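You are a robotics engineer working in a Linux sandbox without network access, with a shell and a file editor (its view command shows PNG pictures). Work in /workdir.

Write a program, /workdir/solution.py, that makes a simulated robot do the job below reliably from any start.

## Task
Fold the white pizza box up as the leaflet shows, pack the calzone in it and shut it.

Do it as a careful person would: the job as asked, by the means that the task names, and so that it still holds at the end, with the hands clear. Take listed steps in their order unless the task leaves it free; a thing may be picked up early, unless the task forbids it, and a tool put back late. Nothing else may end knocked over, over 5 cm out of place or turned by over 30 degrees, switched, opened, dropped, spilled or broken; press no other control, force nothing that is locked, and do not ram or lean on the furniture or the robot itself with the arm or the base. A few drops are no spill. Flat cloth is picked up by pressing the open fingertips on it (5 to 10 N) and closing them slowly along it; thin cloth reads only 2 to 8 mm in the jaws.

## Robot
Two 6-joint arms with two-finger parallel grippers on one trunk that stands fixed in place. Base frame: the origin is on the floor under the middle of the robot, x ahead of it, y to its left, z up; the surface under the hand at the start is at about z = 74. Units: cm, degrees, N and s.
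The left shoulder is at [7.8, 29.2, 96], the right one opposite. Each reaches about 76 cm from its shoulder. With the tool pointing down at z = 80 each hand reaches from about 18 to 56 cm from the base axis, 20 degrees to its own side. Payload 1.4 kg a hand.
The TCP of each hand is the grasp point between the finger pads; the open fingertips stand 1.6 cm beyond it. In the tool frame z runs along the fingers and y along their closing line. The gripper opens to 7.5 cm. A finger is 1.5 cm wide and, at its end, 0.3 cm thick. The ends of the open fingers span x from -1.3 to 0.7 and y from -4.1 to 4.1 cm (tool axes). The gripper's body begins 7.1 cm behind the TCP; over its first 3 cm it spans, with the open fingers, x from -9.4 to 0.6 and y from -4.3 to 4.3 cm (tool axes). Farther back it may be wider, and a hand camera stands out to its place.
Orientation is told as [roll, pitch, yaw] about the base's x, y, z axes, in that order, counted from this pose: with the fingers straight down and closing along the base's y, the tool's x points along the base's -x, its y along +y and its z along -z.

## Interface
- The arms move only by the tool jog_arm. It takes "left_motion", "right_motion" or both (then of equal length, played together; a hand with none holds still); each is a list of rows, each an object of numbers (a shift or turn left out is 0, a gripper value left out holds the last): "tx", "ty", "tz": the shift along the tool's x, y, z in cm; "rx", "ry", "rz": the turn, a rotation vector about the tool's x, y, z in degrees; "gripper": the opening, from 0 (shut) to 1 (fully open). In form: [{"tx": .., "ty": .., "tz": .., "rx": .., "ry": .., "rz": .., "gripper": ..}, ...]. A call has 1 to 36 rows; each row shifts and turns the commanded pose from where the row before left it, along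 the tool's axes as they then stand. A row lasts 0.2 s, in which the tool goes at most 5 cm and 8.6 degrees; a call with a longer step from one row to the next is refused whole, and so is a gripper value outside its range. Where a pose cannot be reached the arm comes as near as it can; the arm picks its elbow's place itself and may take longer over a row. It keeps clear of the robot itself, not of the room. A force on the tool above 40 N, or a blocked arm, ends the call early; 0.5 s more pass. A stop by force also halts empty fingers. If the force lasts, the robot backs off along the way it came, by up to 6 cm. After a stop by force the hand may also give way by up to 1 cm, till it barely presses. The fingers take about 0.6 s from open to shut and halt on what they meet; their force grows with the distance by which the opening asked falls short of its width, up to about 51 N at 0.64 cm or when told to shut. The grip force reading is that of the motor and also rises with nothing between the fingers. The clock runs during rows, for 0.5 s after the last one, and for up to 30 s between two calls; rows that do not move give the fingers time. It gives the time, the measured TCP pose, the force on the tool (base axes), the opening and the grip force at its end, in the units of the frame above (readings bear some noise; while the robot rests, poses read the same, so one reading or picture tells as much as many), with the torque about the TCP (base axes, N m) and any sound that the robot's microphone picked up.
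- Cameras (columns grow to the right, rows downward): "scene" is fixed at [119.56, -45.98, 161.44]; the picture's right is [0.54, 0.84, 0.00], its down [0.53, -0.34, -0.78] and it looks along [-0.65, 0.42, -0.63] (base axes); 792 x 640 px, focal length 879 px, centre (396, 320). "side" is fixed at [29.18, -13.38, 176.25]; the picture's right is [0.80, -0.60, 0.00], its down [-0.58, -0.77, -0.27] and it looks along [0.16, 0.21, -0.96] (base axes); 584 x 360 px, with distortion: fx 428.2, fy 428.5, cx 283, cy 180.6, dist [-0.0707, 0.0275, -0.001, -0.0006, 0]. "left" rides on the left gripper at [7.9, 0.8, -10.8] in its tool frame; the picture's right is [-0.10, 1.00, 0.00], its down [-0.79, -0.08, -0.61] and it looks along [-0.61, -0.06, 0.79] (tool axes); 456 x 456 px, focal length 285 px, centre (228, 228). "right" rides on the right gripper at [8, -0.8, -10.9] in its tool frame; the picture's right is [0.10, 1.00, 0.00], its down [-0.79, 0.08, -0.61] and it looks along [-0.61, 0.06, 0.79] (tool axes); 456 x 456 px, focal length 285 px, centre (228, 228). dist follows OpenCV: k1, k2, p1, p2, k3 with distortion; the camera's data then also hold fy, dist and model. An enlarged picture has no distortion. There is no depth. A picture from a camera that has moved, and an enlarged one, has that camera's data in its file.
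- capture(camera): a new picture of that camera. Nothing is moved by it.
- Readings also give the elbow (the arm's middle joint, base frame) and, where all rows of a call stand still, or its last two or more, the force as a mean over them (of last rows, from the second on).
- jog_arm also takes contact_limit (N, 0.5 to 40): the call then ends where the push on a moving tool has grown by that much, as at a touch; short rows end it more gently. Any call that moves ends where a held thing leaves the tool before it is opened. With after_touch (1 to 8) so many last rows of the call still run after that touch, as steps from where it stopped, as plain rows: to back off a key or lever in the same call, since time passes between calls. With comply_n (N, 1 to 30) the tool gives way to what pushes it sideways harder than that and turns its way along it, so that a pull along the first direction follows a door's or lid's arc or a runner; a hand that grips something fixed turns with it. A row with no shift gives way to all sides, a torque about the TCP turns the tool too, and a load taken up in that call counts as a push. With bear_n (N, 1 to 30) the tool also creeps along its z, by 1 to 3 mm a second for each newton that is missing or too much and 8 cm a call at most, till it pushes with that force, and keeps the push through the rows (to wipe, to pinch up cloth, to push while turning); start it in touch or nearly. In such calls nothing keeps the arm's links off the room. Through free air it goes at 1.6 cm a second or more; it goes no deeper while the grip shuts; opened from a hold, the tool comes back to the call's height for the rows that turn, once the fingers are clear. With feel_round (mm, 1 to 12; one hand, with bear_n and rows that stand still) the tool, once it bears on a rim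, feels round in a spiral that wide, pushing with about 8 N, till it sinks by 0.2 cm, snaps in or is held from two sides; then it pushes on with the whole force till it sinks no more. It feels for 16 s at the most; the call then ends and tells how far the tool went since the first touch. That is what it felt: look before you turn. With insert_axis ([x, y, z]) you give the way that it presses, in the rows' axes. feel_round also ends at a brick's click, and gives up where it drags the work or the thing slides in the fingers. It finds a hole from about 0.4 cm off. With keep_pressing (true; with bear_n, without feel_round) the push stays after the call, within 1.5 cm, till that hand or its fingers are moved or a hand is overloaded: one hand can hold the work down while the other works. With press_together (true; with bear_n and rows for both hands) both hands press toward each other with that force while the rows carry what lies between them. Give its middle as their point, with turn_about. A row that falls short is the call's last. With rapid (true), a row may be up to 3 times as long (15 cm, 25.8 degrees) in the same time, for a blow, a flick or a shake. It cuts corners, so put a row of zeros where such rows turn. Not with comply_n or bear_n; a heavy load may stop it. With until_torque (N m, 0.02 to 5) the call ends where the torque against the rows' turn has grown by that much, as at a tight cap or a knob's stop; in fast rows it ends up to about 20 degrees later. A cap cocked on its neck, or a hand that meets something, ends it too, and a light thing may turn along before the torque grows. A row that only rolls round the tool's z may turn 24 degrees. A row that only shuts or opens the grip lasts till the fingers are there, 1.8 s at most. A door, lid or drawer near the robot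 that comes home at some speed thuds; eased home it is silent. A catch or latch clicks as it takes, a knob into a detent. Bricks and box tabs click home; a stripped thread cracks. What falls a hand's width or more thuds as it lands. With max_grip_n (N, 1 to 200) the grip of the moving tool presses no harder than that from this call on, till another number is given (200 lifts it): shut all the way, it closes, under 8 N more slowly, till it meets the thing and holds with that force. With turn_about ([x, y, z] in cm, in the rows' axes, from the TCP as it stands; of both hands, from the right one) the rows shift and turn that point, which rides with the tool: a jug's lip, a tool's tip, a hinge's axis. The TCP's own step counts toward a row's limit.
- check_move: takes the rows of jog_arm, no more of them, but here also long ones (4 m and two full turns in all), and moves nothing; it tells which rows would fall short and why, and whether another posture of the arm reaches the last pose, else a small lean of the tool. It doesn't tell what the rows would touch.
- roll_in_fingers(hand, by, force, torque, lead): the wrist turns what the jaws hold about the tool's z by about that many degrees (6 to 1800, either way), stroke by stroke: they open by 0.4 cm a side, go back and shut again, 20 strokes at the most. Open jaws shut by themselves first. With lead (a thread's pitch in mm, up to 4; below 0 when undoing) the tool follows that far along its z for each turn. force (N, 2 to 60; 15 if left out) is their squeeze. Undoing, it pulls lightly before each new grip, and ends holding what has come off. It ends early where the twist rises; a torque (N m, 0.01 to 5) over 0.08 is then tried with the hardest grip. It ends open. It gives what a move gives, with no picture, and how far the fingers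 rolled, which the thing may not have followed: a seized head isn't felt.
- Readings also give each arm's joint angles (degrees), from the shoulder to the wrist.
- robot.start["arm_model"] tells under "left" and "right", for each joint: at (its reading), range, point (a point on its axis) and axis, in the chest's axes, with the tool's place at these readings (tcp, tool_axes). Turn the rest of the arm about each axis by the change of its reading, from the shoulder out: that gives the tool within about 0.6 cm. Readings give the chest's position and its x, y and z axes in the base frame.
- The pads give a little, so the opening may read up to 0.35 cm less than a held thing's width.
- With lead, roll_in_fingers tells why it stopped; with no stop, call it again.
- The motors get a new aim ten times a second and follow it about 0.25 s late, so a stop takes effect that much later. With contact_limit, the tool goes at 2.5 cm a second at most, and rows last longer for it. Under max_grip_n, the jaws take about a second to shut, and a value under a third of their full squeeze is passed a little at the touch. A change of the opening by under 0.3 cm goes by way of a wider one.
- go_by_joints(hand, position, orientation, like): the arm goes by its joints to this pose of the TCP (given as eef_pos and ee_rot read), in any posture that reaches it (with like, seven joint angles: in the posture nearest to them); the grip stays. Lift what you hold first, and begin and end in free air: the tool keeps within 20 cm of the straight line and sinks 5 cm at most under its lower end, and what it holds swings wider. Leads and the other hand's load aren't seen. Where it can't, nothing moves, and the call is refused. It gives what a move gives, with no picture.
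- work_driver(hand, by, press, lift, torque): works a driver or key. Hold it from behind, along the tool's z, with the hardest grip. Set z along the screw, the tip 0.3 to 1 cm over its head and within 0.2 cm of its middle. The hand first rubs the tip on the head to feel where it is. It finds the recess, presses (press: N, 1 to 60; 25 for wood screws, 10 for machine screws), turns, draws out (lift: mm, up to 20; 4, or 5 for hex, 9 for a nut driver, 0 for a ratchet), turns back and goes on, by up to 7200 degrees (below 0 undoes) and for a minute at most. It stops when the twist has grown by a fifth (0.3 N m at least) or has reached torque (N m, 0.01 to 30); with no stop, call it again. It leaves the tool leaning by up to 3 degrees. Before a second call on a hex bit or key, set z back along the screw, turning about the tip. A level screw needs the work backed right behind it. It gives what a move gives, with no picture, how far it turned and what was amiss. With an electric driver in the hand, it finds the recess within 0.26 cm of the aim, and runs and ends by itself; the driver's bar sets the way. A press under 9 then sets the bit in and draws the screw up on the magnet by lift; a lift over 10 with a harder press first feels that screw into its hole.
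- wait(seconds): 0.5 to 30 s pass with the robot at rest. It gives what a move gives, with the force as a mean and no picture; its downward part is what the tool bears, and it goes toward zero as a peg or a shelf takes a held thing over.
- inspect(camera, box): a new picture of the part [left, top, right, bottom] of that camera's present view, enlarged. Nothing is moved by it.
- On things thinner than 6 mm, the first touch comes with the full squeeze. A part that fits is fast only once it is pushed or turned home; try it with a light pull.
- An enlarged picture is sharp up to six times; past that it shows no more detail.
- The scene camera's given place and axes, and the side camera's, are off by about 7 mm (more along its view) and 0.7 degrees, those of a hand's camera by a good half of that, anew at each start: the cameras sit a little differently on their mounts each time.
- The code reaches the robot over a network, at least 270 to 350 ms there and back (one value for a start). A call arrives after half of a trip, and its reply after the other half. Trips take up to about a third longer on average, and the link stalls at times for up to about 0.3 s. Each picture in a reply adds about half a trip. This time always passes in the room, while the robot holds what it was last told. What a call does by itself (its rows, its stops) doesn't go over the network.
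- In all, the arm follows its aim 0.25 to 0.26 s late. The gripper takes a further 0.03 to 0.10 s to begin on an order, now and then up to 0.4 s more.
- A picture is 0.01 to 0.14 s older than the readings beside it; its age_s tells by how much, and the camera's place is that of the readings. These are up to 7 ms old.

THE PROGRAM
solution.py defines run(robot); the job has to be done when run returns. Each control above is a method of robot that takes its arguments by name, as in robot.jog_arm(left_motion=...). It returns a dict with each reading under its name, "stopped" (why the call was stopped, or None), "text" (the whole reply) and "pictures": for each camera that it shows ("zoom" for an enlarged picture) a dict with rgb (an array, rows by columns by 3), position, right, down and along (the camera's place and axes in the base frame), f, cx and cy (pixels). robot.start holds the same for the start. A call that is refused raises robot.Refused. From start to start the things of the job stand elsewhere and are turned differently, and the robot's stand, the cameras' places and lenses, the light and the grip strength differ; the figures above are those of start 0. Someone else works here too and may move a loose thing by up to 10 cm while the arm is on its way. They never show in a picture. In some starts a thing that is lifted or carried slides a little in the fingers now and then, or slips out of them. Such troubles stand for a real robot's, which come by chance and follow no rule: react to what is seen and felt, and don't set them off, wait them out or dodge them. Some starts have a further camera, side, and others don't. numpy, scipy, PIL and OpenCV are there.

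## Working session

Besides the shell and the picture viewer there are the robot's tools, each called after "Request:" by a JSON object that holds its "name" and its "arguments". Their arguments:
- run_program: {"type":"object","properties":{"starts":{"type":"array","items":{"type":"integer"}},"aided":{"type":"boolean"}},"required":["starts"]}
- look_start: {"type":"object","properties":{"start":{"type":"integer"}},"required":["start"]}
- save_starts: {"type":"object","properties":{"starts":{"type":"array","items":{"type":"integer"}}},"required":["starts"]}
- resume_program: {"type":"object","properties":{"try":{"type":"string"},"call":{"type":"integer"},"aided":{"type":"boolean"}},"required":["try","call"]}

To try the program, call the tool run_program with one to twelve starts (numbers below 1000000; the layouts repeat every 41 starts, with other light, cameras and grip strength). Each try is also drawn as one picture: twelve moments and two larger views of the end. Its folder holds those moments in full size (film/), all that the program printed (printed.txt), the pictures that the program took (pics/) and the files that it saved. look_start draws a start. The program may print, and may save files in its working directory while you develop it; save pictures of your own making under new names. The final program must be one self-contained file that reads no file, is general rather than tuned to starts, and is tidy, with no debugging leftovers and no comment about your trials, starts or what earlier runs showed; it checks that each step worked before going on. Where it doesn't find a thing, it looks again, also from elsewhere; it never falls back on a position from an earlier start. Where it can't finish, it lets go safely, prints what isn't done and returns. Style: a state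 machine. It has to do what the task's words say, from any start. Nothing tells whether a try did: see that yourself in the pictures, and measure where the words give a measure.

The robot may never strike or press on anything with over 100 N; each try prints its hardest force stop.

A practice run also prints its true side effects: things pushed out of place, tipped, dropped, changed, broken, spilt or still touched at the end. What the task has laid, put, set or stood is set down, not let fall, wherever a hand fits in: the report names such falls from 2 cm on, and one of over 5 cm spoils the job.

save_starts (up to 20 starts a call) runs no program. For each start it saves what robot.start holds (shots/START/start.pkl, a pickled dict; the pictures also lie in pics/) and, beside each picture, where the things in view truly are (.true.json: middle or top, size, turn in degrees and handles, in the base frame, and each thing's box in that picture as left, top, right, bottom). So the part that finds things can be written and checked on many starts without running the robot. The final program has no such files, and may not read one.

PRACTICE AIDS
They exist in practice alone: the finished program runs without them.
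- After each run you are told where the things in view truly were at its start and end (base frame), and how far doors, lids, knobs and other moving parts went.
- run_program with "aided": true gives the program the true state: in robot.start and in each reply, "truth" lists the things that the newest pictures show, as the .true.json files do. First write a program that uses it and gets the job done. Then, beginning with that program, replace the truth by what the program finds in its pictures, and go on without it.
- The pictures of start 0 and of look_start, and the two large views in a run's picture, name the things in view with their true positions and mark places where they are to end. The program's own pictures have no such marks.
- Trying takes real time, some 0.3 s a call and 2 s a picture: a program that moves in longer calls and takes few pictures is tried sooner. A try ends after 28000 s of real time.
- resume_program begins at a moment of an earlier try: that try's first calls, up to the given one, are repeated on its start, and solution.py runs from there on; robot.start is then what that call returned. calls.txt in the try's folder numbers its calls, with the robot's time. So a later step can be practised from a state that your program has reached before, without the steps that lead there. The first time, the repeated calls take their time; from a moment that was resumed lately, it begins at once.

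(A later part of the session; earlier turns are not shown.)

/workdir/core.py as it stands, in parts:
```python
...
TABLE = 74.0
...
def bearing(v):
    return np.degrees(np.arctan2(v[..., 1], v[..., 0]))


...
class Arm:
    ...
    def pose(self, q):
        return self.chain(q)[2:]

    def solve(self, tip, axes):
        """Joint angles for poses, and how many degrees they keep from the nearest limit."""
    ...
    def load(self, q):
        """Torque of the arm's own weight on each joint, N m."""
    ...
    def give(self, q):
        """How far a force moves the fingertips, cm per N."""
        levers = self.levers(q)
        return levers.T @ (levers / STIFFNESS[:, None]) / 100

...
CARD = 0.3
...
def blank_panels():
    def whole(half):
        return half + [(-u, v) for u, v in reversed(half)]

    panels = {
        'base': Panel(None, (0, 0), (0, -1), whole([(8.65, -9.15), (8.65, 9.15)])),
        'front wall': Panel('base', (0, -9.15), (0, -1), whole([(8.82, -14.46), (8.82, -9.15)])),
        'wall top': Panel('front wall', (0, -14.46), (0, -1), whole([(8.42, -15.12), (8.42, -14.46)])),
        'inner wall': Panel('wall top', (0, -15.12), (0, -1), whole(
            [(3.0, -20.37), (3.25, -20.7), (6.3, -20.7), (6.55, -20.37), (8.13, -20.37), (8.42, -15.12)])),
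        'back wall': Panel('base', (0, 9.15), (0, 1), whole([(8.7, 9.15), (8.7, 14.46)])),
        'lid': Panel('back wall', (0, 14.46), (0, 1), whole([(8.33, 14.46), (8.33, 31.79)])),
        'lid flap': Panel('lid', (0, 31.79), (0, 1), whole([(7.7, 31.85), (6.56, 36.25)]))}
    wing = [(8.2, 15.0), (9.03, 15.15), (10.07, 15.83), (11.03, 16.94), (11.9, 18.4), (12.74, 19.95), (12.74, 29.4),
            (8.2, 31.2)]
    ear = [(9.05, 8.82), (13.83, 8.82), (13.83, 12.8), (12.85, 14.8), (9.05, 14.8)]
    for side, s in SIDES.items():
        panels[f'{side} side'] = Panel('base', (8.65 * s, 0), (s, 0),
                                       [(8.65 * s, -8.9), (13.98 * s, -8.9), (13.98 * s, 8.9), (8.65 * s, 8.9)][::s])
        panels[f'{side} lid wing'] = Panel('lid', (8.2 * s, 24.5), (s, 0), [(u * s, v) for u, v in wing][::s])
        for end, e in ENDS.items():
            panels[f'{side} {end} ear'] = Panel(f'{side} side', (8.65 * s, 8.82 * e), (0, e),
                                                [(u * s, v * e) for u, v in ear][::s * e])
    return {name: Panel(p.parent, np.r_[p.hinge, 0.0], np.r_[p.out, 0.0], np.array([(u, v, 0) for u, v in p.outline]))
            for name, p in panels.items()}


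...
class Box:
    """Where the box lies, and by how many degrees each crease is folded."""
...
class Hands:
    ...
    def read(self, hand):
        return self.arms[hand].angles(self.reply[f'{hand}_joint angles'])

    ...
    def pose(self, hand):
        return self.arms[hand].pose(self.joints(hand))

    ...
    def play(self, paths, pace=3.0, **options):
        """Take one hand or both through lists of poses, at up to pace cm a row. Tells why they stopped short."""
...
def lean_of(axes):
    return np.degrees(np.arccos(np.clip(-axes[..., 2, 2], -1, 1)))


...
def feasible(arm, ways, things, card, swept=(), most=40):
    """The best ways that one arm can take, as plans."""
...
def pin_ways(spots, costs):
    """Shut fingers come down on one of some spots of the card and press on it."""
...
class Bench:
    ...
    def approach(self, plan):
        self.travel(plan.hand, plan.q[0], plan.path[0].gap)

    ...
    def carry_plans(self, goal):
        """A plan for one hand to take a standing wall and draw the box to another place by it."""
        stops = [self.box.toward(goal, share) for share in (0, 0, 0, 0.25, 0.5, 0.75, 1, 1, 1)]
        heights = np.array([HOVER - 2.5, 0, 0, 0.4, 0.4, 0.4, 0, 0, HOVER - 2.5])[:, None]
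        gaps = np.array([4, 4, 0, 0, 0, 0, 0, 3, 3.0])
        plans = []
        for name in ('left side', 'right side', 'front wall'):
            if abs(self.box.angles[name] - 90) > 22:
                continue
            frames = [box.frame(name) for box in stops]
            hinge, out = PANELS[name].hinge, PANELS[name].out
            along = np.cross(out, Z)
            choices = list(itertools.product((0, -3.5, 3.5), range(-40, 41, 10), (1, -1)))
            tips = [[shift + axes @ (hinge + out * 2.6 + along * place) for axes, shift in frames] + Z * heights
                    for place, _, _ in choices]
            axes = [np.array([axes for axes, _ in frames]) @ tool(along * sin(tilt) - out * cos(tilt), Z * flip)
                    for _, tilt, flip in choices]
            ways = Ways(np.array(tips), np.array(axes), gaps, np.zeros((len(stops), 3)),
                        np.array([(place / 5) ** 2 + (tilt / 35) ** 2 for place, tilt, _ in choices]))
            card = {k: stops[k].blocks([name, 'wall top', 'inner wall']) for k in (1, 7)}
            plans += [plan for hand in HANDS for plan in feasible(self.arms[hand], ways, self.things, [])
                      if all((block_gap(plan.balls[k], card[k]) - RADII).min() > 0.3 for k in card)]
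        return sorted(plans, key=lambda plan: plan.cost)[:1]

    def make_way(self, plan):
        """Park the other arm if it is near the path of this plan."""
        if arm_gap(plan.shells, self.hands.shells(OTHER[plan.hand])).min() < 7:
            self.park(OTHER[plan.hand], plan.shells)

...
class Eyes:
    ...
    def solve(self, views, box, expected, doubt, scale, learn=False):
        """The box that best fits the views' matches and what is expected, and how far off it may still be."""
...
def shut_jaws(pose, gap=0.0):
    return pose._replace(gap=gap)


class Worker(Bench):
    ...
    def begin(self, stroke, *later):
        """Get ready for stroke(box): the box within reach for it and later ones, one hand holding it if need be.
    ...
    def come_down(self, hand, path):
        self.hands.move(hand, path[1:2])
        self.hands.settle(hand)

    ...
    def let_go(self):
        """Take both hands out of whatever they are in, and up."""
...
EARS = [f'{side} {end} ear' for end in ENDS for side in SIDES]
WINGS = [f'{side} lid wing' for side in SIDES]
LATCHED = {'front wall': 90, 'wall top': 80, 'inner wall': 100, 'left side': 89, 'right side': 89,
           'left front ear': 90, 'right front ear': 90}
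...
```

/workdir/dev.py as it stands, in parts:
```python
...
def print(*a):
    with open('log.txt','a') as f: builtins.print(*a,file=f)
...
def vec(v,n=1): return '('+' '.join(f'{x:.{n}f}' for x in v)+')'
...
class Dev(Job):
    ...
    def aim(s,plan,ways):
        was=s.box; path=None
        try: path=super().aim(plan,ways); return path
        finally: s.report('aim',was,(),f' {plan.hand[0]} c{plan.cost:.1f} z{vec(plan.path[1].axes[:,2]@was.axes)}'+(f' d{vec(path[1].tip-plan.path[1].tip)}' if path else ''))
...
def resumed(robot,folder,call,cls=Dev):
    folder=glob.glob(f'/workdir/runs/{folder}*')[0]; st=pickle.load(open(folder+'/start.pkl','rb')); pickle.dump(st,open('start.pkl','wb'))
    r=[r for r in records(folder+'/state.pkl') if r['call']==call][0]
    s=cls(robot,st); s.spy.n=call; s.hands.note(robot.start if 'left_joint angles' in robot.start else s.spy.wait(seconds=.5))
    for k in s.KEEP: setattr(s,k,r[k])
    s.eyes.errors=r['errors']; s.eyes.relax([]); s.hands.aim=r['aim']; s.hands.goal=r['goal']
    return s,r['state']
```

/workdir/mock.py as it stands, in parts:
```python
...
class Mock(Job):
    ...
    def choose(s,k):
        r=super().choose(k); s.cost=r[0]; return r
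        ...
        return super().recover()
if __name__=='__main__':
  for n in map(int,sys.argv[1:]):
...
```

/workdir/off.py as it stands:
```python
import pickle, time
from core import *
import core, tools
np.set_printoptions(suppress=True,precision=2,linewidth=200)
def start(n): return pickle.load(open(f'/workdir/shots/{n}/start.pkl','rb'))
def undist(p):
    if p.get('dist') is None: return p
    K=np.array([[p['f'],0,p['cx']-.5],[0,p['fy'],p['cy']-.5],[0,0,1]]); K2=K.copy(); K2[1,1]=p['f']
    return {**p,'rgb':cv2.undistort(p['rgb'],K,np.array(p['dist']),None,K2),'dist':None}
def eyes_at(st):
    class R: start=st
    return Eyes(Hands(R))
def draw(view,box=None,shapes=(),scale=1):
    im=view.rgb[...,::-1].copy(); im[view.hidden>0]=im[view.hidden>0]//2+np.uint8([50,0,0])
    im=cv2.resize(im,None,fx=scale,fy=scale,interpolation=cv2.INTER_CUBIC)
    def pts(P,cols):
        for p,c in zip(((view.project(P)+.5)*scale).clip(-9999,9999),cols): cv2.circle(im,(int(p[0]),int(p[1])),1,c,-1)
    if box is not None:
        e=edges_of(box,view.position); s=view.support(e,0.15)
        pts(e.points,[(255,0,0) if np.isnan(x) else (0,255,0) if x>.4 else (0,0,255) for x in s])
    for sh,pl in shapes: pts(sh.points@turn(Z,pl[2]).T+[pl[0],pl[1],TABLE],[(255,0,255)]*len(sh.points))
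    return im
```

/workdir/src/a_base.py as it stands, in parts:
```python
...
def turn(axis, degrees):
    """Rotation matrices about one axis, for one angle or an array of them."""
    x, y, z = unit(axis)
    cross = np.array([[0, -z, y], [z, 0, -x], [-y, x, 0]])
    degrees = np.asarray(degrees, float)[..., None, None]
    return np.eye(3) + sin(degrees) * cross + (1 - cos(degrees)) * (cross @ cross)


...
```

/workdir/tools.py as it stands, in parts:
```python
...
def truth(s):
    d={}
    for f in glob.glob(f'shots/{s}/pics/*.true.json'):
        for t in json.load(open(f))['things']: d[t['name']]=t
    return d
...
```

```bash
cd /workdir; pkill -f mock.py; tail -n 8 mockA.txt | cut -c1-60,200-520; tail -n 8 mockB.txt | cut -c1-60,200-520; python3 -c "
import pickle,numpy as np
from core import *
L=pickle.load(open('layouts.pkl','rb'))
for n in range(30):
    lf,bd,ed,bx,cz=L[n]; print(n,'leaf',np.round(lf),'edge',round(bearing(ed[0])),round(ed[1]),'box',np.round(bx),'cz',np.round(cz))
"; ls runs | tail -5; cat solution.py; cat lg
```

```text
0 cpu 7 sim 332 calls 128 iw:3 ls:0 ls:1 rs:0 rs:1 rbe:4 rfehere the arms reach it> <folding the ears in: there is no place for the box where the arms reach it>
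2 cpu 59 sim 911 calls 389 iw:0 ls:0 [S 41,2,24 5s] ls:1 [C  1s] rlw:0 rlw:2 bw:0 l:2 l:2 <DONE>
4 cpu 160 sim 1006 calls 423 iw:1 [S 46,23,-45 3s] ls:1 ls:211,51 1s] rlw:0 rlw:3 [C 55,8,59 24s] bw:1 [C 52,5,91 15s] [C 49,5,139 37s] l:3 l:3 <DONE>
6 cpu 35 sim 375 calls 148 [S 34,10,59 3s] iw:1 ls:0 ls:1 rsear way for the right arm> [C 46,10,75 9s] <folding the ears in: no clear way for the right arm>
8 cpu 44 sim 926 calls 389 iw:0 [S 35,5,32 1s] ls:0 ls:2 rs:w:1 [C 35,-7,8 1s] rlw:1 rlw:1 bw:0 l:2 l:2 <DONE>
10 cpu 3 sim 185 calls 67 iw:3 ls:1 ls:1 rs:0 rs:2 <folding h it> <folding the ears in: there is no place for the box where the arms reach it>
12 cpu 33 sim 605 calls 257 iw:0 ls:4 [S 34,8,37 13s] ls:2 ror the box where the arms reach it> <folding the wings of the lid: there is no place for the box where the arms reach it> <folding the wings of the lid: there is no place for the box where the arms reach it>
14 cpu 68 sim 797 calls 335 iw:1 [S 42,1,45 1s] ls:0 ls:1 rs:1 bw:0 <packing the calzone: there is no place for the box where the arms reach it> <packing the calzone: there is no place for the box where the arms reach it> <packing the calzone: there is no place for the box where the arms reach it>
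1 cpu 92 sim 385 calls 161 [S 35,13,51 3s] iw:1 [S 35,16,51 the ears in: no clear way for the right arm> [C 41,10,11 28s] <folding the ears in: no clear way for the right arm>
3 cpu 6 sim 20 calls 7 iw:1 <raising the side walls: there ie side walls: there is no place for the box where the arms reach it>
5 cpu 33 sim 641 calls 267 iw:0 [S 32,7,46 1s] ls:1 ls:1 rs:re is no place for the box where the arms reach it> <folding the wings of the lid: there is no place for the box where the arms reach it> <folding the wings of the lid: there is no place for the box where the arms reach it>
7 cpu 77 sim 370 calls 149 [S 34,10,58 2s] iw:1 ls:0 ls:1 rsclear way for the right arm> [C 46,10,90 23s] <folding the ears in: no clear way for the right arm>
9 cpu 163 sim 1017 calls 418 iw:4 ls:2 ls:1 [C 48,15,47 2s] :2 [C 42,-0,-17 52s] llw:2 [C 45,18,31 1s] rlw:3 [C 57,9,63 7s] rlw:1 bw:3 [C 48,9,23 45s] l:2 l:2 <DONE>
11 cpu 75 sim 926 calls 399 iw:0 [S 43,19,-41 2s] ls:1 ls:1 :2 bw:1 l:3 l:3 <DONE>
13 cpu 34 sim 958 calls 401 iw:1 [S 31,16,54 2s] ls:1 ls:2 rllw:2 rlw:0 [C 55,16,86 2s] rlw:1 bw:3 [C 46,16,38 4s] l:3 l:3 <DONE>
0 leaf [ 57.  37. -54.] edge 46 15 box [35. 15. 70.] cz [ 59.  -9. -80.]
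1 leaf [ 64.  45. -46.] edge 46 19 box [47. 19. 75.] cz [ 69.  -7. 170.]
2 leaf [ 60.  33. -53.] edge 45 14 box [38.  5. 16.] cz [ 70. -14. -47.]
3 leaf [ 45.  38. -61.] edge 44 11 box [32. 12. 38.] cz [ 53. -13. 169.]
4 leaf [ 88.  29. -97.] edge -1 34 box [ 49.  17. -13.] cz [  54.  -17. -132.]
5 leaf [ 58.  24. -43.] edge 45 10 box [29.  7. 46.] cz [ 67. -18.  19.]
6 leaf [ 61.  38. -53.] edge 45 15 box [43. 13. 75.] cz [ 60. -13.  24.]
7 leaf [ 51.  43. -32.] edge 44 16 box [40. 10. 66.] cz [ 59. -17.  -6.]
8 leaf [ 40.  47. -27.] edge 46 9 box [32.  8. 24.] cz [  61.  -10. -115.]
9 leaf [  85.   21. -104.] edge 0 34 box [51. 18. 15.] cz [ 60. -15. 172.]
10 leaf [ 48.  42. -44.] edge 45 14 box [27. 20. 74.] cz [  47.   -1. -128.]
11 leaf [ 84.  26. -90.] edge 0 30 box [ 49.  19. -17.] cz [ 60. -19.  72.]
12 leaf [ 55.  38. -48.] edge 45 15 box [34.  8. 21.] cz [ 60.  -5. -93.]
13 leaf [ 55.  46. -36.] edge 46 14 box [25. 16. 38.] cz [ 62.  -6. 107.]
14 leaf [ 61.  37. -58.] edge 45 14 box [39.  1. 45.] cz [ 70. -17.  92.]
15 leaf [ 80.  21. -90.] edge 0 34 box [46. 19.  2.] cz [  53.  -20. -129.]
16 leaf [ 68.  15. -98.] edge 0 20 box [ 35.  16. -17.] cz [ 55. -20. 132.]
17 leaf [ 49.  41. -37.] edge 45 11 box [27. 15. 61.] cz [ 54.  -8. -40.]
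18 leaf [ 86.  12. -87.] edge 0 30 box [ 49.  18. -30.] cz [ 48. -22. 129.]
19 leaf [ 62.  29. -56.] edge 45 14 box [39.  8. 21.] cz [ 58. -18.  77.]
20 leaf [ 46.  55. -27.] edge 45 19 box [30. 27. 56.] cz [ 61.   8. 164.]
21 leaf [ 73.  27. -61.] edge 46 20 box [45.  6. 65.] cz [ 67. -18. 153.]
22 leaf [ 52.  41. -44.] edge 47 14 box [38.  3. 48.] cz [  63.  -18. -144.]
23 leaf [ 63.  31. -44.] edge 46 10 box [32.  8. 21.] cz [ 58. -12. 161.]
24 leaf [ 65.  34. -39.] edge 45 14 box [39. 13. 17.] cz [ 68. -21. 134.]
25 leaf [ 60.  48. -49.] edge 45 20 box [36. 17. 37.] cz [ 62.  -5. 174.]
26 leaf [ 54.  36. -49.] edge 45 11 box [31. 16. 39.] cz [ 57. -13. -12.]
27 leaf [ 59.  35. -41.] edge 41 16 box [30. 21. 81.] cz [53. -9. 26.]
28 leaf [ 51.  48. -32.] edge 44 21 box [36. 14. 75.] cz [ 68.   9. -39.]
29 leaf [ 65.  27. -58.] edge 46 10 box [34.  6. 49.] cz [  62.  -11. -137.]
069_start22
070_start22
071_start41
071_start45
071_start53
import sys; sys.path.insert(0,'/workdir')
from dev import *
def run(robot):
    d=Dev(robot); d.STOP='raise_sides'; d.go()
#!/bin/bash
for d in $(ls -d /workdir/runs/* | tail -${1:-1}); do echo == $(basename $d); cut -c1-${2:-200} $d/log.txt; done; date
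```

View /workdir/start0/pics/000_scene.png

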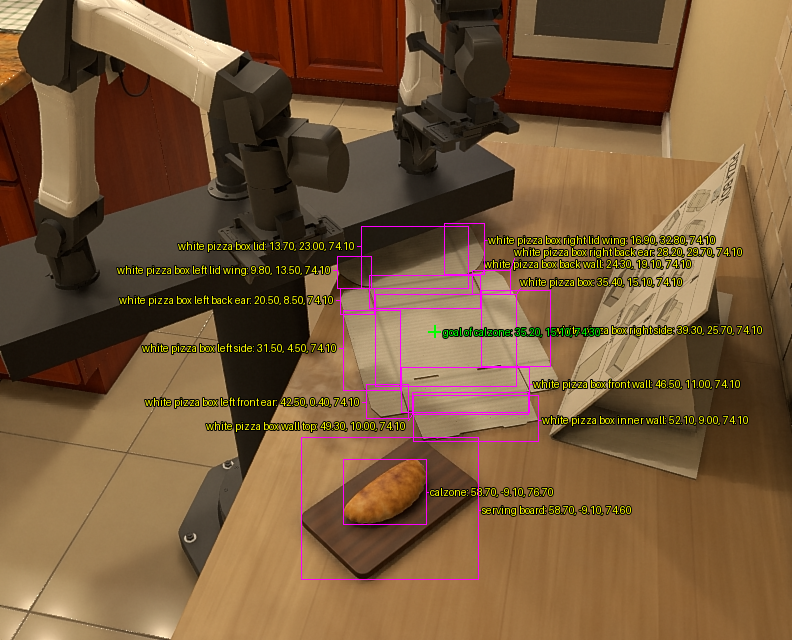

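```bash
cd /workdir; cut -c1-230 runs/071_start41/log.txt | head -50; ls runs/071_start41; head -c 600 runs/071_start41/calls.txt
```

```text
#0 t0 cpu0 SURVEY
   calibrate box (35.0 15.7 70.9) leaf [ 55.9   38.45 -54.39] board [ 58.    -7.7  -78.75] edge None
#8 t7 cpu1 CALIBRATE
   crease_front box (35.0 16.1 72.2) leaf [ 55.45  39.35 -52.7 ] board [ 58.45  -6.8  101.25] edge (48, np.float64(14.9))
   gauge [-0.36  1.03  2.29]
    scene (0.5 -0.2 0.9 0.6 1.0 0.4)
    side (-0.2 0.0 0.3 -0.1 0.0 -0.1)
    left (0.1 0.0 0.2 -0.1 -0.4 0.3 3.0 -0.2 0.6 1.5 2.1 1.9 0.0 -0.0 -0.0 0.4 0.1 -0.0)
    right (-0.7 -0.1 -0.0 -0.1 0.1 -0.1 1.4 -2.0 3.1 -5.9 -1.2 0.6 0.0 0.1 -0.2 -0.1 0.2 -0.0)
#40 t100 cpu9 CREASE_FRONT
   aim 3v r c3.2 z(0.6 0.0 -0.8) d(0.0 -0.0 0.0)
  !! 47 ['stopped in row 15 (right hand): the arm was blocked (hand on something outside); the commanded pose is now the measured one']
Trouble while creasing the inner wall: the right hand was stopped: stopped in row 15 (right hand): the arm was blocked (hand on something outside); the commanded pose is now the measured one
#47 t122 cpu10 RECOVER
   look 4v box(35.4 15.7 71.7) 
#52 t126 cpu10 CREASE_FRONT
   aim 3v r c3.5 z(0.6 0.0 -0.8) d(0.1 -0.1 0.0)
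  !! 59 ['stopped in row 15 (right hand): the arm was blocked (hand on something outside); the commanded pose is now the measured one']
Trouble while creasing the inner wall: the right hand was stopped: stopped in row 15 (right hand): the arm was blocked (hand on something outside); the commanded pose is now the measured one
#59 t146 cpu10 RECOVER
   look 4v box(35.4 15.5 71.5) 
#64 t149 cpu10 CREASE_FRONT
   aim 3v r c3.9 z(0.6 0.0 -0.8) d(0.2 0.0 0.1)
  !! 71 ['stopped in row 15 (right hand): the arm was blocked (hand on something outside); the commanded pose is now the measured one']
Trouble while creasing the inner wall: the right hand was stopped: stopped in row 15 (right hand): the arm was blocked (hand on something outside); the commanded pose is now the measured one
#71 t169 cpu11 RECOVER
   look 4v box(35.4 15.4 71.4) 
#76 t173 cpu11 CREASE_FRONT
   aim 3v r c3.8 z(0.6 0.0 -0.8) d(0.3 0.0 0.1)
  !! 83 ['stopped in row 15 (right hand): the arm was blocked (hand on something outside); the commanded pose is now the measured one']
Trouble while creasing the inner wall: the right hand was stopped: stopped in row 15 (right hand): the arm was blocked (hand on something outside); the commanded pose is now the measured one
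#83 t192 cpu11 RECOVER
   look 4v box(35.6 15.1 71.6) 
#88 t196 cpu11 CREASE_FRONT
   aim 3v r c4.9 z(0.6 0.0 -0.8) d(0.0 -0.2 -0.1)
  !! 95 ['stopped in row 12 (right hand): the force on the tool passed its limit at 40 N (the readings are from after the stop); the commanded pose is now the measured one']
Trouble while creasing the inner wall: the right hand was stopped: stopped in row 12 (right hand): the force on the tool passed its limit at 40 N (the readings are from after the stop); the commanded pose is now the measured one
#95 t214 cpu11 RECOVER
   look 4v box(35.5 15.2 71.7) 
#100 t217 cpu11 CREASE_FRONT
   aim 3v r c6.0 z(0.6 0.0 -0.8) d(0.2 0.0 0.1)
  !! 106 ['stopped in row 5 (right hand): the force on the tool passed its limit at 40 N (the readings are from after the stop); the commanded pose is now the measured one']
Trouble while creasing the inner wall: the right hand was stopped: stopped in row 5 (right hand): the force on the tool passed its limit at 40 N (the readings are from after the stop); the commanded pose is now the measured one
#106 t227 cpu12 RECOVER
   look 4v box(35.6 15.2 71.8) 
#111 t230 cpu12 CREASE_FRONT
   aim 3v r c4.1 z(0.6 0.0 -0.8) d(0.0 0.1 0.1)
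  !! 118 ['stopped in row 15 (right hand): the arm was blocked (hand on something outside); the commanded pose is now the measured one']
Trouble while creasing the inner wall: the right hand was stopped: stopped in row 15 (right hand): the arm was blocked (hand on something outside); the commanded pose is now the measured one
#118 t249 cpu12 RECOVER
calls.txt
film
film.png
log.txt
pics
printed.txt
solution.py
start.pkl
state.pkl
views.pkl
1 2.4 s jog_arm
2 2.8 s capture
3 3.4 s capture
4 3.9 s inspect
5 4.5 s inspect
6 7.3 s jog_arm
7 7.8 s capture
8 8.4 s capture
9 12.7 s jog_arm
10 13.1 s capture
11 21.3 s jog_arm
12 21.6 s capture
13 28.5 s jog_arm
14 28.9 s capture
15 31.6 s jog_arm
16 31.9 s capture
17 40.5 s jog_arm
18 42.0 s jog_arm
19 42.5 s capture
20 45.7 s jog_arm
21 50.3 s jog_arm
22 50.7 s capture
23 57.2 s jog_arm
24 57.7 s capture
25 62.6 s jog_arm
26 63.0 s capture
27 68.8 s jog_arm
28 69.2 s capture
29 74.8 s jog_arm
30 75.1 s capture
31 77.3 s jog_arm
32 77.8 s capture
33 83.3 s jog_arm
34 83.6 s capture
35 92
```

```bash
cd /workdir; cat > cmap.py <<'E'
"""Cost of each stroke over places of the box, on an empty table."""
from mock import *
class Bare(Mock):
    things=[]
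    def on_table(s,p): return np.ones(np.shape(p)[:-1])*9
def strokes():
    A={}; out={}
    def add(k,f,**more): 
        a={**A,**{n.replace('_',' '):v for n,v in more.items()}}; out[k]=(f,a)
    add('iw',partial(pinch,name='inner wall')); A['inner wall']=25
    for n,k in (('left side','ls'),('right side','rs')):
        add(k+'P',partial(pinch,name=n)); add(k+'S',partial(side_sweep,name=n,top=152),**{n:22}); A[n]=85
    for n in EARS: add(''.join(w[0] for w in n.split()),partial(ear_sweep,name=n))
    for n in EARS: A[n]=92
    add('raise',partial(front_stroke,ways=raise_ways))
    add('roll',partial(front_stroke,ways=roll_ways),front_wall=52,wall_top=32,inner_wall=28); A.update(LATCHED)
    add('lfP',partial(pinch,name='lid flap')); add('lfS',partial(lid_sweep,name='lid flap',top=110),lid_flap=22); A['lid flap']=62
    for n,k in zip(WINGS,('lw','rw')):
        add(k+'P',partial(pinch,name=n)); add(k+'S',partial(lid_sweep,name=n,top=150),**{n:22}); A[n]=89
    add('hoist',hoist); add('shut',shut,back_wall=14)
    return out
XS,YS,YAWS=np.arange(26,63,6),np.arange(-24,25,6),np.arange(-40,101,20)
if __name__=='__main__':
    m=Bare(22); S=strokes(); part=int(sys.argv[1])
    for k in list(S)[part::2]:
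        f,a=S[k]; t=time.process_time()
        C=np.array([[[m.choose(f(Box((x,y),w,a)))[0] for w in YAWS] for y in YS] for x in XS])
        np.save(f'cmap_{k}.npy',C); print(k,round(time.process_time()-t),np.isfinite(C).mean().round(2),(C<3).mean().round(2),flush=True)
E
nohup nice python3 cmap.py 0 > cmap0.txt 2>&1 &
nohup nice python3 cmap.py 1 > cmap1.txt 2>&1 &
cat > solution.py <<'E'
import sys; sys.path.insert(0,'/workdir')
from dev import *
def run(robot):
    s,state=resumed(robot,'071_start41',40)
    hands=s.hands
    hand,path,_=s.begin(partial(pinch,name='inner wall'))
    arm=hands.arms[hand]
    def show(tag,pose):
        r=hands.reply; qa=arm.solve(*hands.aim[hand])[0]
        print(tag,'lag',vec((pose.tip-hands.pose(hand)[0])),'cmd-read',vec(hands.aim[hand][0]-arm.pose(hands.read(hand))[0]),'dq',vec(qa-hands.read(hand)),'F',r[hand+'_contact_force'],'w',r[hand+'_grip_width'],'iw',s.spy.truth['inner wall']['now'])
    s.come_down(hand,path); show('down',path[1]); print('q',vec(hands.read(hand)),'give',np.diag(arm.give(hands.read(hand))))
    for k,p in enumerate([[path[2]],[path[3]]*2,[shut_jaws(path[3])]*5]+[[shut_jaws(p)] for p in path[4:8]]):
        t=hands.play({hand:p},1.5,max_grip_n=14); s.spy.capture(camera='scene'); show(k,p[-1])
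        if t: break
E
```

```text
(no output)
```

Request:
{"name": "resume_program", "arguments": {"try": "071_start41", "call": 40, "aided": true}}

```text
start 41: the program ran to its end; ended at 121 s after 11 calls; force stops 0; side effects: takeout box inner is still touched; picture: runs/072_start41/film.png
truly, at the start (base frame, cm): white pizza box middle [35.4, 15.1, 74.1], turned 70.0 degrees; calzone middle [58.7, -9.1, 76.7], turned -80.0 degrees; white pizza box inside top [35.2, 15.1, 74.3], turned 70.0 degrees; white pizza box left side middle [31.5, 4.5, 74.1], turned to 0.0 degrees (shut 90.0, open 0.0); white pizza box left front ear middle [42.5, 0.4, 74.1], turned to -0.0 degrees (shut 90.0, open 0.0); white pizza box right side middle [39.3, 25.7, 74.1], turned to 0.0 degrees (shut 90.0, open 0.0); white pizza box right back ear middle [28.2, 29.7, 74.1], turned to 0.0 degrees (shut 90.0, open 0.0); white pizza box back wall middle [24.3, 19.1, 74.1], turned to -0.0 degrees (shut 90.0, open 0.0); white pizza box left back ear middle [20.5, 8.5, 74.1], turned to 0.0 degrees (shut 90.0, open 0.0); pizza box leaflet middle [56.5, 37.6, 87.3], turned -55.0 degrees; white pizza box right front ear middle [50.3, 21.6, 74.1], turned to -0.0 degrees (shut 90.0, open 0.0); white pizza box right lid wing middle [16.9, 32.8, 74.1], turned to 0.0 degrees (shut 90.0, open 0.0); white pizza box front wall middle [46.5, 11.0, 74.1], turned to -0.0 degrees (shut 90.0, open 0.0); white pizza box lid middle [13.7, 23.0, 74.1], turned to 0.0 degrees (shut 90.0, open 0.0); white pizza box wall top middle [49.3, 10.0, 74.1], turned to -0.0 degrees (shut 90.0, open 0.0); white pizza box inner wall middle [52.1, 9.0, 74.1], turned to -0.0 degrees (shut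 90.0, open 0.0)
truly, at the end (base frame, cm): white pizza box middle [35.1, 15.2, 74.2], turned 70.0 degrees; calzone middle [58.7, -9.1, 76.7], turned -80.0 degrees; white pizza box inside top [35.0, 15.2, 74.3], turned 70.0 degrees; white pizza box inner wall middle [51.8, 9.0, 74.1], turned to 0.1 degrees (shut 90.0, open 0.0); white pizza box wall top middle [49.0, 10.0, 74.1], turned to -0.1 degrees (shut 90.0, open 0.0); white pizza box front wall middle [46.2, 11.1, 74.2], turned to -0.0 degrees (shut 90.0, open 0.0); white pizza box left front ear middle [42.3, 0.5, 74.2], turned to 0.0 degrees (shut 90.0, open 0.0); serving board middle [58.7, -9.1, 74.6], turned -170.0 degrees; white pizza box right lid wing middle [16.6, 32.9, 74.1], turned to -0.0 degrees (shut 90.0, open 0.0); white pizza box right front ear middle [50.1, 21.7, 74.2], turned to 0.0 degrees (shut 90.0, open 0.0); white pizza box right back ear middle [28.0, 29.8, 74.2], turned to 0.0 degrees (shut 90.0, open 0.0); white pizza box lid middle [13.4, 23.1, 74.1], turned to -0.0 degrees (shut 90.0, open 0.0); white pizza box left side middle [31.2, 4.5, 74.2], turned to 0.0 degrees (shut 90.0, open 0.0); white pizza box back wall middle [24.0, 19.2, 74.1], turned to 0.0 degrees (shut 90.0, open 0.0); white pizza box right side middle [39.0, 25.8, 74.2], turned to -0.0 degrees (shut 90.0, open 0.0); white pizza box left lid wing middle [9.6, 13.6, 74.1], turned to 0.0 degrees (shut 90.0, open 0.0)
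truly, parts that move: white pizza box left side turns from 90 (shut) to 0 (open) degrees: 0 at the start, 0 to 0 on the way, 0 at the end; white pizza box left front ear turns from 90 (shut) to 0 (open) degrees: -0 at the start, -0 to -0 on the way, 0 at the end; white pizza box right side turns from 90 (shut) to 0 (open) degrees: 0 at the start, 0 to 0 on the way, -0 at the end; white pizza box right back ear turns from 90 (shut) to 0 (open) degrees: 0 at the start, 0 to 0 on the way, 0 at the end; white pizza box back wall turns from 90 (shut) to 0 (open) degrees: -0 at the start, -0 to -0 on the way, 0 at the end; white pizza box left back ear turns from 90 (shut) to 0 (open) degrees: 0 at the start, 0 to 0 on the way, 0 at the end; white pizza box right front ear turns from 90 (shut) to 0 (open) degrees: -0 at the start, -0 to -0 on the way, 0 at the end; white pizza box right lid wing turns from 90 (shut) to 0 (open) degrees: 0 at the start, 0 to 0 on the way, -0 at the end
```

```bash
cd /workdir; ./lg 1 260; cat cmap?.txt
```

```text
== 072_start41
   aim 3v r c3.2 z(0.6 0.0 -0.8) d(0.2 -0.0 0.1)
down lag (0.0 -0.2 -0.3) cmd-read (0.0 0.0 0.0) dq (-0.0 0.0 -0.0 0.0 0.0 0.0) F [-0.4, -0.3, 1.6] w 7.5 iw -0.0
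q (33.2 61.2 61.8 28.8 66.1 -29.4) give [0.74 0.61 0.62]
0 lag (0.0 0.1 0.2) cmd-read (0.0 0.0 0.2) dq (-0.0 0.0 -0.5 0.6 -0.1 -0.1) F [-1.3, -0.6, 1.3] w 7.5 iw -0.0
1 lag (0.6 0.5 0.8) cmd-read (-7.0 -6.0 -9.0) dq (-0.1 7.8 3.1 8.0 3.6 0.4) F [-4.5, -3.0, 21.3] w 7.46 iw -0.0
  !! 50 ['stopped in row 5 (right hand): the arm was blocked (hand on something outside); the commanded pose is now the measured one']
2 lag (-1.2 0.4 0.6) cmd-read (0.0 0.0 0.0) dq (-0.0 0.0 -0.0 0.0 0.0 0.0) F [-0.6, -1.0, 1.6] w 4.09 iw 0.9
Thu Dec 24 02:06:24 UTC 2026
iw 5 0.59 0.55
lsS 69 0.77 0.7
rsS 43 0.66 0.61
lsP 6 0.69 0.62
rsP 6 0.6 0.56
lfe 39 0.52 0.31
lbe 43 0.53 0.29
raise 31 0.54 0.51
lfP 7 0.49 0.47
```

```bash
cd /workdir; cat > solution.py <<'E'
import sys; sys.path.insert(0,'/workdir')
from dev import *
def run(robot):
    s,state=resumed(robot,'071_start41',40)
    hands=s.hands
    for hand,spot,lean in (('right',(44,12),35),('right',(36,6),0),('left',(33,18),0),('left',(40,14),30)):
        arm=hands.arms[hand]
        ways=pin_ways(np.array([[*spot,TABLE+CARD]]),[0]); ways=ways._replace(cost=np.abs(lean_of(ways.axes[:,0])-lean)/10)
        plan=feasible(arm,ways,s.things,[])[0]; s.make_way(plan); s.approach(plan); s.come_down(hand,plan.path); p=plan.path[2]
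        print(hand,'q',vec(plan.q[2]),'give',np.diag(arm.give(plan.q[2])))
        for f in range(10,40,3):
            t=hands.play({hand:[p._replace(force=-Z*f)]*12+[p._replace(force=-Z*f,axes=p.axes@turn(Z,a)) for a in (3,6,3,0)]},1.5)
            r=hands.reply; qa=arm.solve(*hands.aim[hand])[0]; d=hands.aim[hand][0]-arm.pose(hands.read(hand))[0]
            print(f,'off',round(np.linalg.norm(d),1),'dq',vec(qa-hands.read(hand)),'F',r[hand+'_contact_force'])
            if t: break
        s.let_go()
E
```

```text
(no output)
```

Request:
{"name": "resume_program", "arguments": {"try": "071_start41", "call": 40}}

```text
start 41: the program ran to its end; ended at 292 s after 49 calls; force stops 0; side effects: none; picture: runs/073_start41/film.png
truly, at the start (base frame, cm): white pizza box middle [35.4, 15.1, 74.1], turned 70.0 degrees; calzone middle [58.7, -9.1, 76.7], turned -80.0 degrees; white pizza box inside top [35.2, 15.1, 74.3], turned 70.0 degrees; white pizza box left side middle [31.5, 4.5, 74.1], turned to 0.0 degrees (shut 90.0, open 0.0); white pizza box left front ear middle [42.5, 0.4, 74.1], turned to -0.0 degrees (shut 90.0, open 0.0); white pizza box right side middle [39.3, 25.7, 74.1], turned to 0.0 degrees (shut 90.0, open 0.0); white pizza box right back ear middle [28.2, 29.7, 74.1], turned to 0.0 degrees (shut 90.0, open 0.0); white pizza box back wall middle [24.3, 19.1, 74.1], turned to -0.0 degrees (shut 90.0, open 0.0); white pizza box left back ear middle [20.5, 8.5, 74.1], turned to 0.0 degrees (shut 90.0, open 0.0); pizza box leaflet middle [56.5, 37.6, 87.3], turned -55.0 degrees; white pizza box right front ear middle [50.3, 21.6, 74.1], turned to -0.0 degrees (shut 90.0, open 0.0); white pizza box right lid wing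 middle [16.9, 32.8, 74.1], turned to 0.0 degrees (shut 90.0, open 0.0); white pizza box front wall middle [46.5, 11.0, 74.1], turned to -0.0 degrees (shut 90.0, open 0.0); white pizza box lid middle [13.7, 23.0, 74.1], turned to 0.0 degrees (shut 90.0, open 0.0); white pizza box wall top middle [49.3, 10.0, 74.1], turned to -0.0 degrees (shut 90.0, open 0.0); white pizza box inner wall middle [52.1, 9.0, 74.1], turned to -0.0 degrees (shut 90.0, open 0.0)
truly, at the end (base frame, cm): white pizza box middle [33.4, 15.9, 74.1], turned 70.0 degrees; calzone middle [58.7, -9.1, 76.7], turned -80.0 degrees; white pizza box inside top [33.3, 16.0, 74.3], turned 70.0 degrees; white pizza box back wall middle [22.3, 20.0, 74.1], turned to -0.0 degrees (shut 90.0, open 0.0); white pizza box right side middle [37.3, 26.6, 74.2], turned to 0.1 degrees (shut 90.0, open 0.0); white pizza box left side middle [29.5, 5.3, 74.2], turned to 0.1 degrees (shut 90.0, open 0.0); white pizza box front wall middle [44.5, 11.9, 74.2], turned to 0.0 degrees (shut 90.0, open 0.0); white pizza box right back ear middle [26.3, 30.6, 74.2], turned to 0.3 degrees (shut 90.0, open 0.0); white pizza box left back ear middle [18.5, 9.4, 74.2], turned to 0.3 degrees (shut 90.0, open 0.0); white pizza box wall top middle [47.3, 10.8, 74.2], turned to 0.0 degrees (shut 90.0, open 0.0); white pizza box right front ear middle [48.4, 22.5, 74.2], turned to 0.3 degrees (shut 90.0, open 0.0); white pizza box left front ear middle [40.6, 1.3, 74.2], turned to 0.7 degrees (shut 90.0, open 0.0); white pizza box inner wall middle [50.1, 9.8, 74.2], turned to 0.0 degrees (shut 90.0, open 0.0); white pizza box lid middle [11.7, 23.9, 74.1], turned to -0.0 degrees (shut 90.0, open 0.0); white pizza box right lid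 wing middle [15.0, 33.7, 74.2], turned to 0.0 degrees (shut 90.0, open 0.0); white pizza box left lid wing middle [7.9, 14.4, 74.2], turned to 0.0 degrees (shut 90.0, open 0.0)
truly, parts that move: white pizza box left side turns from 90 (shut) to 0 (open) degrees: 0 at the start, 0 to 0.1 on the way, 0.1 at the end; white pizza box left front ear turns from 90 (shut) to 0 (open) degrees: -0 at the start, -0 to 0.8 on the way, 0.7 at the end; white pizza box right side turns from 90 (shut) to 0 (open) degrees: 0 at the start, 0 to 0.1 on the way, 0.1 at the end; white pizza box right back ear turns from 90 (shut) to 0 (open) degrees: 0 at the start, 0 to 0.3 on the way, 0.3 at the end; white pizza box back wall turns from 90 (shut) to 0 (open) degrees: -0 at the start, -0 to 0.2 on the way, -0 at the end; white pizza box left back ear turns from 90 (shut) to 0 (open) degrees: 0 at the start, 0 to 0.3 on the way, 0.3 at the end; white pizza box right front ear turns from 90 (shut) to 0 (open) degrees: -0 at the start, -0 to 0.3 on the way, 0.3 at the end; white pizza box right lid wing turns from 90 (shut) to 0 (open) degrees: 0 at the start, 0 to 0 on the way, 0 at the end
```

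```bash
cd /workdir; ./lg 1 160; cat cmap?.txt
```

```text
== 073_start41
right q (53.9 57.8 74.5 21.4 121.3 70.2) give [0.6  0.76 0.63]
10 off 6.3 dq (-0.5 4.4 2.1 0.5 -3.2 -0.0) F [-4.7, -1.7, 14.6]
13 off 8.4 dq (-0.6 5.7 2.7 2.0 -4.2 -0.3) F [-5.7, -1.5, 17.3]
16 off 10.4 dq (-0.6 6.6 3.9 2.7 -5.1 -0.5) F [-7.9, -5.3, 23.0]
19 off 12.5 dq (-0.6 7.9 4.5 4.0 -6.0 -0.6) F [-7.0, -3.9, 25.8]
22 off 13.8 dq (-0.7 8.5 5.1 4.9 -6.9 -0.9) F [-6.0, -3.6, 27.5]
  !! 48 ['stopped in row 4 (right hand): the arm was blocked (hand on something outside); the commanded pose is now the measured one']
25 off 0.0 dq (0.0 0.0 -0.0 0.0 -0.0 -0.0) F [-1.1, 0.8, 4.2]
right q (55.6 55.2 74.8 50.0 90.0 -94.4) give [0.61 0.73 0.35]
10 off 3.4 dq (-0.3 3.1 2.0 -2.6 -1.1 -0.6) F [0.5, 2.6, 12.6]
13 off 4.7 dq (-0.3 4.1 2.7 -2.8 -1.9 -0.7) F [-1.1, 1.0, 15.8]
16 off 5.8 dq (-0.4 5.1 3.1 -2.7 -2.7 -1.0) F [-0.3, 2.6, 18.8]
19 off 6.9 dq (-0.4 6.4 3.0 -2.0 -3.3 -0.9) F [-3.3, -1.1, 21.3]
22 off 7.9 dq (-0.5 6.8 4.3 -3.2 -4.2 -1.3) F [-1.4, 1.8, 25.1]
25 off 9.1 dq (-0.5 8.1 4.1 -2.5 -5.0 -1.5) F [-0.9, 3.7, 26.8]
28 off 9.8 dq (-0.5 8.6 4.7 -2.7 -5.6 -1.2) F [-1.7, 3.3, 28.5]
31 off 10.9 dq (-0.5 9.5 5.3 -2.6 -6.3 -1.1) F [-3.7, -0.4, 31.9]
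  !! 60 ['stopped in row 1 (right hand): the arm was blocked (hand on something outside); the commanded pose is now the measured one']
34 off 0.0 dq (0.0 -0.0 0.0 -0.0 -0.0 0.0) F [0.1, 0.6, 1.1]
left q (-31.3 29.6 123.2 27.3 90.0 58.7) give [0.72 0.52 0.14]
10 off 1.5 dq (0.1 1.9 1.0 -2.2 1.4 -0.3) F [-0.8, 0.7, 9.2]
13 off 2.1 dq (0.2 2.2 1.8 -3.0 2.1 -0.3) F [-1.5, 0.2, 13.8]
16 off 2.6 dq (0.3 2.9 1.8 -3.0 2.5 -0.5) F [-2.2, -0.3, 15.5]
19 off 3.1 dq (0.3 3.5 2.1 -3.2 3.2 -0.5) F [-2.0, 0.6, 18.9]
22 off 3.6 dq (0.3 4.2 2.2 -3.3 3.5 -0.8) F [-0.8, 0.5, 22.2]
25 off 4.1 dq (0.3 4.4 3.0 -4.1 4.1 -0.7) F [-2.2, 0.3, 25.2]
28 off 4.7 dq (0.4 5.1 3.0 -4.1 4.8 -0.9) F [-1.8, 0.0, 27.8]
31 off 4.9 dq (0.4 5.5 3.0 -4.0 5.2 -0.9) F [-0.9, 0.3, 29.9]
34 off 5.3 dq (0.4 5.7 3.6 -4.8 5.8 -0.7) F [-1.7, -0.6, 30.7]
37 off 5.8 dq (0.3 6.5 3.4 -4.7 6.2 -1.0) F [-0.1, -0.5, 33.5]
left q (-30.0 33.0 116.4 13.1 80.2 0.0) give [0.7  0.59 0.24]
10 off 2.5 dq (0.6 2.7 1.1 -1.4 2.1 -1.0) F [-2.7, 1.0, 15.6]
13 off 3.6 dq (0.7 3.5 1.6 -0.8 2.7 -1.2) F [-0.3, -0.7, 18.9]
16 off 4.5 dq (0.8 4.2 2.0 -0.4 3.3 -1.4) F [-3.8, 0.8, 21.1]
19 off 5.6 dq (0.9 4.9 2.6 0.1 3.8 -1.4) F [-3.8, -0.4, 22.9]
22 off 6.5 dq (0.9 5.6 3.0 0.4 4.0 -1.7) F [-1.9, -1.5, 26.1]
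25 off 7.4 dq (0.8 6.3 3.3 0.8 4.6 -1.4) F [-1.4, -0.6, 28.6]
28 off 8.0 dq (1.0 6.5 3.5 1.5 5.2 -1.8) F [-0.9, -1.3, 30.2]
31 off 9.1 dq (0.9 7.3 4.2 1.8 5.3 -1.8) F [-1.3, -0.4, 32.9]
34 off 10.1 dq (0.9 8.1 4.6 2.3 5.6 -2.2) F [-2.8, -1.5, 36.2]
37 off 11.1 dq (0.9 8.9 4.9 3.1 6.1 -2.3) F [-0.8, -2.7, 38.6]
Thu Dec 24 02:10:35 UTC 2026
iw 5 0.59 0.55
lsS 69 0.77 0.7
rsS 43 0.66 0.61
rfe 31 0.5 0.25
rbe 38 0.62 0.33
roll 15 0.51 0.37
lfS 57 0.35 0.32
lwS 100 0.42 0.38
lsP 6 0.69 0.62
rsP 6 0.6 0.56
lfe 39 0.52 0.31
lbe 43 0.53 0.29
raise 31 0.54 0.51
lfP 7 0.49 0.47
lwP 7 0.39 0.36
rwP 6 0.32 0.3
hoist 119 0.61 0.55
```

```bash
cd /workdir; cat cmap?.txt | wc -l; cat > cshow.py <<'E'
import numpy as np,sys
XS,YS,YAWS=np.arange(26,63,6),np.arange(-24,25,6),np.arange(-40,101,20)
def show(keys):
    C=np.max([np.load(f'cmap_{k}.npy') for k in keys],0); print('+'.join(keys)); print('     '+' '.join(f'yaw{w:<6}' for w in YAWS))
    for i,x in enumerate(XS):
        print(f'x{x}  '+' '.join(''.join('.' if not c<9.5 else str(int(round(c))) for c in C[i,:,k]) for k in range(len(YAWS))))
for g in sys.argv[1:]: show(g.split('+'))
E
echo "columns y=-24..24"; python3 cshow.py iw lsP+lsS+rsP+rsS lfe+rfe+lbe+rbe raise+roll lfP+lfS lwP+lwS rwP hoist; ls cmap_*
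```

```text
17
columns y=-24..24
iw
     yaw-40    yaw-20    yaw0      yaw20     yaw40     yaw60     yaw80     yaw100   
x26  ......... 2222....2 11111..11 000001221 000000011 100000112 322...334 433...223
x32  11124...3 1111..311 000001.00 000000121 000000012 .21001123 ......... .........
x38  0012.3000 00002.000 000001200 000000123 .00001112 ....31235 ......... .........
x44  001110000 000021000 000001230 000001135 ..1111223 ......4.. ......... .........
x50  011211000 000122100 000112331 11111123. ..322233. ......... ......... .........
x56  113321111 111233211 111123.32 2222223.. ...44.... ......... ......... .........
x62  23.532211 1223.4321 211235.43 433333... ......... ......... ......... .........
lsP+lsS+rsP+rsS
     yaw-40    yaw-20    yaw0      yaw20     yaw40     yaw60     yaw80     yaw100   
x26  ......... ......... ......... ......... ......... 223....32 211..1112 1111..112
x32  ......... ......... ......... ......... ......... 212..1111 1111.1111 1111.1112
x38  221111323 .....334. ......... .433..... 323111122 131211112 113121112 111121311
x44  ..1111234 ......... ......... ......... 4321111.. .32211123 113221112 111122312
x50  ...2233.. ......... ......... ......... ..3322... .4221123. 23533112. 211133532
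x56  ......... ......... ......... ......... ......... ..43233.. 33.35333. 422353.3.
x62  ......... ......... ......... ......... ......... ......... .....44.. .334.....
lfe+rfe+lbe+rbe
     yaw-40    yaw-20    yaw0      yaw20     yaw40     yaw60     yaw80     yaw100   
x26  ......... ......... ......... ......... ......... ......... ......... .........
x32  ......... ......... ......... ......... ......... ......... ......... .........
x38  ......... ......... 422233335 ......... ......... ......... ......... .........
x44  ......... ......... ...435... ......... ......... ......... 8........ ........8
x50  ......... ......... ......... ......... ......... ......... ......... .........
x56  ......... ......... ......... ......... ......... ......... ......... .........
x62  ......... ......... ......... ......... ......... ......... ......... .........
raise+roll
     yaw-40    yaw-20    yaw0      yaw20     yaw40     yaw60     yaw80     yaw100   
x26  ......... 22.22222. 22222212. 22222223. 33322233. 455555544 ..666.... ....666..
x32  2........ 211111113 11111111. 211111112 221112222 .43333335 ......... .........
x38  22111112. 21111111. 211111113 211101112 322111223 ......... ......... .........
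x44  3211111.. 22111111. 221111124 321111123 .4322233. ......... ......... .........
x50  .321114.. 4221113.. .2211123. 53322223. ...445... ......... ......... .........
x56  ..3326... .522346.. ..22233.. ..54334.. ......... ......... ......... .........
x62  ...67.... ...456... ...455... ......... ......... ......... ......... .........
lfP+lfS
     yaw-40    yaw-20    yaw0      yaw20     yaw40     yaw60     yaw80     yaw100   
x26  1011123.. 0110123.. ..11124.. ......... ......... ......... ......... .........
x32  11112.... 100012... .10112... ..21224.. ......... ......... ......... .........
x38  22223.... 111113... 1001125.. 2.21123.. ......... ......... ......... .........
x44  ......... 11123.... 110112... 1.11113.. ..422323. ......... ......... .........
x50  ......... 32335.... 21112.... 111112... 11.31123. ........3 ......... .........
x56  ......... 4455..... 32222.... 121122... 1112122.. 31123223. ......... .........
x62  ......... ......... .333..... 23322.... 1113223.. 11111222. ......... .........
lwP+lwS
     yaw-40    yaw-20    yaw0      yaw20     yaw40     yaw60     yaw80     yaw100   
x26  1112122.. ......5.. ......... ......... ......... ......... ......... .........
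x32  111322... 222322... ......... ......... ......... ......... ......... .........
x38  223...... 224..4... ......... ......... ......... ......... ......... .........
x44  ......... 5........ 3334..... ......... ......... ......... ......... .2....43.
x50  ......... ......... ......... 1222123.. .112..... 2..11112. 112.11111 21111.311
x56  ......... ......... ......... 211134... 11111123. 1.1111112 111.11111 111111.00
x62  ......... ......... ......... 433...... 11111114. 121101113 111211111 211111211
rwP
     yaw-40    yaw-20    yaw0      yaw20     yaw40     yaw60     yaw80     yaw100   
x26  01123...0 0113...20 111113..0 ......... ......... ......... ......... .........
x32  1234..... .33...... ..323.... .....33.. ......... ......... ......... .........
x38  5........ ......... ......... 0000113.. .......33 ......... ......... .........
x44  ......... ......... ......... 101124... 100000013 3...11112 .34....2. .........
x50  ......... ......... ......... ......... 00000012. 410000000 113.11111 11111.211
x56  ......... ......... ......... ......... 100003... 110000000 00.100000 00001.100
x62  ......... ......... ......... ......... 2113..... 110000003 012100000 000012000
hoist
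     yaw-40    yaw-20    yaw0      yaw20     yaw40     yaw60     yaw80     yaw100   
x26  101011111 100001112 111111112 010000011 ........3 ......... ......... .........
x32  100000111 000000011 100000001 100000111 000000011 ......... ......... .........
x38  .10000112 100000112 000000012 100000012 100000012 000000012 ......... .........
x44  ..201112. .10000126 100000012 100000112 11000011. 10000012. 300000124 421000003
x50  ...22235. ..310124. .1000112. 310001124 .1111114. 3100011.. .1011113. .3111101.
x56  ......... .....23.. ..21122.. .3111124. ..2112... .31111... .411124.. ..421114.
x62  ......... ......... .....6... ...333... ...34.... ...33.... ...345... ...543...
cmap_hoist.npy
cmap_iw.npy
cmap_lbe.npy
cmap_lfP.npy
cmap_lfS.npy
cmap_lfe.npy
cmap_lsP.npy
cmap_lsS.npy
cmap_lwP.npy
cmap_lwS.npy
cmap_raise.npy
cmap_rbe.npy
cmap_rfe.npy
cmap_roll.npy
cmap_rsP.npy
cmap_rsS.npy
cmap_rwP.npy
```

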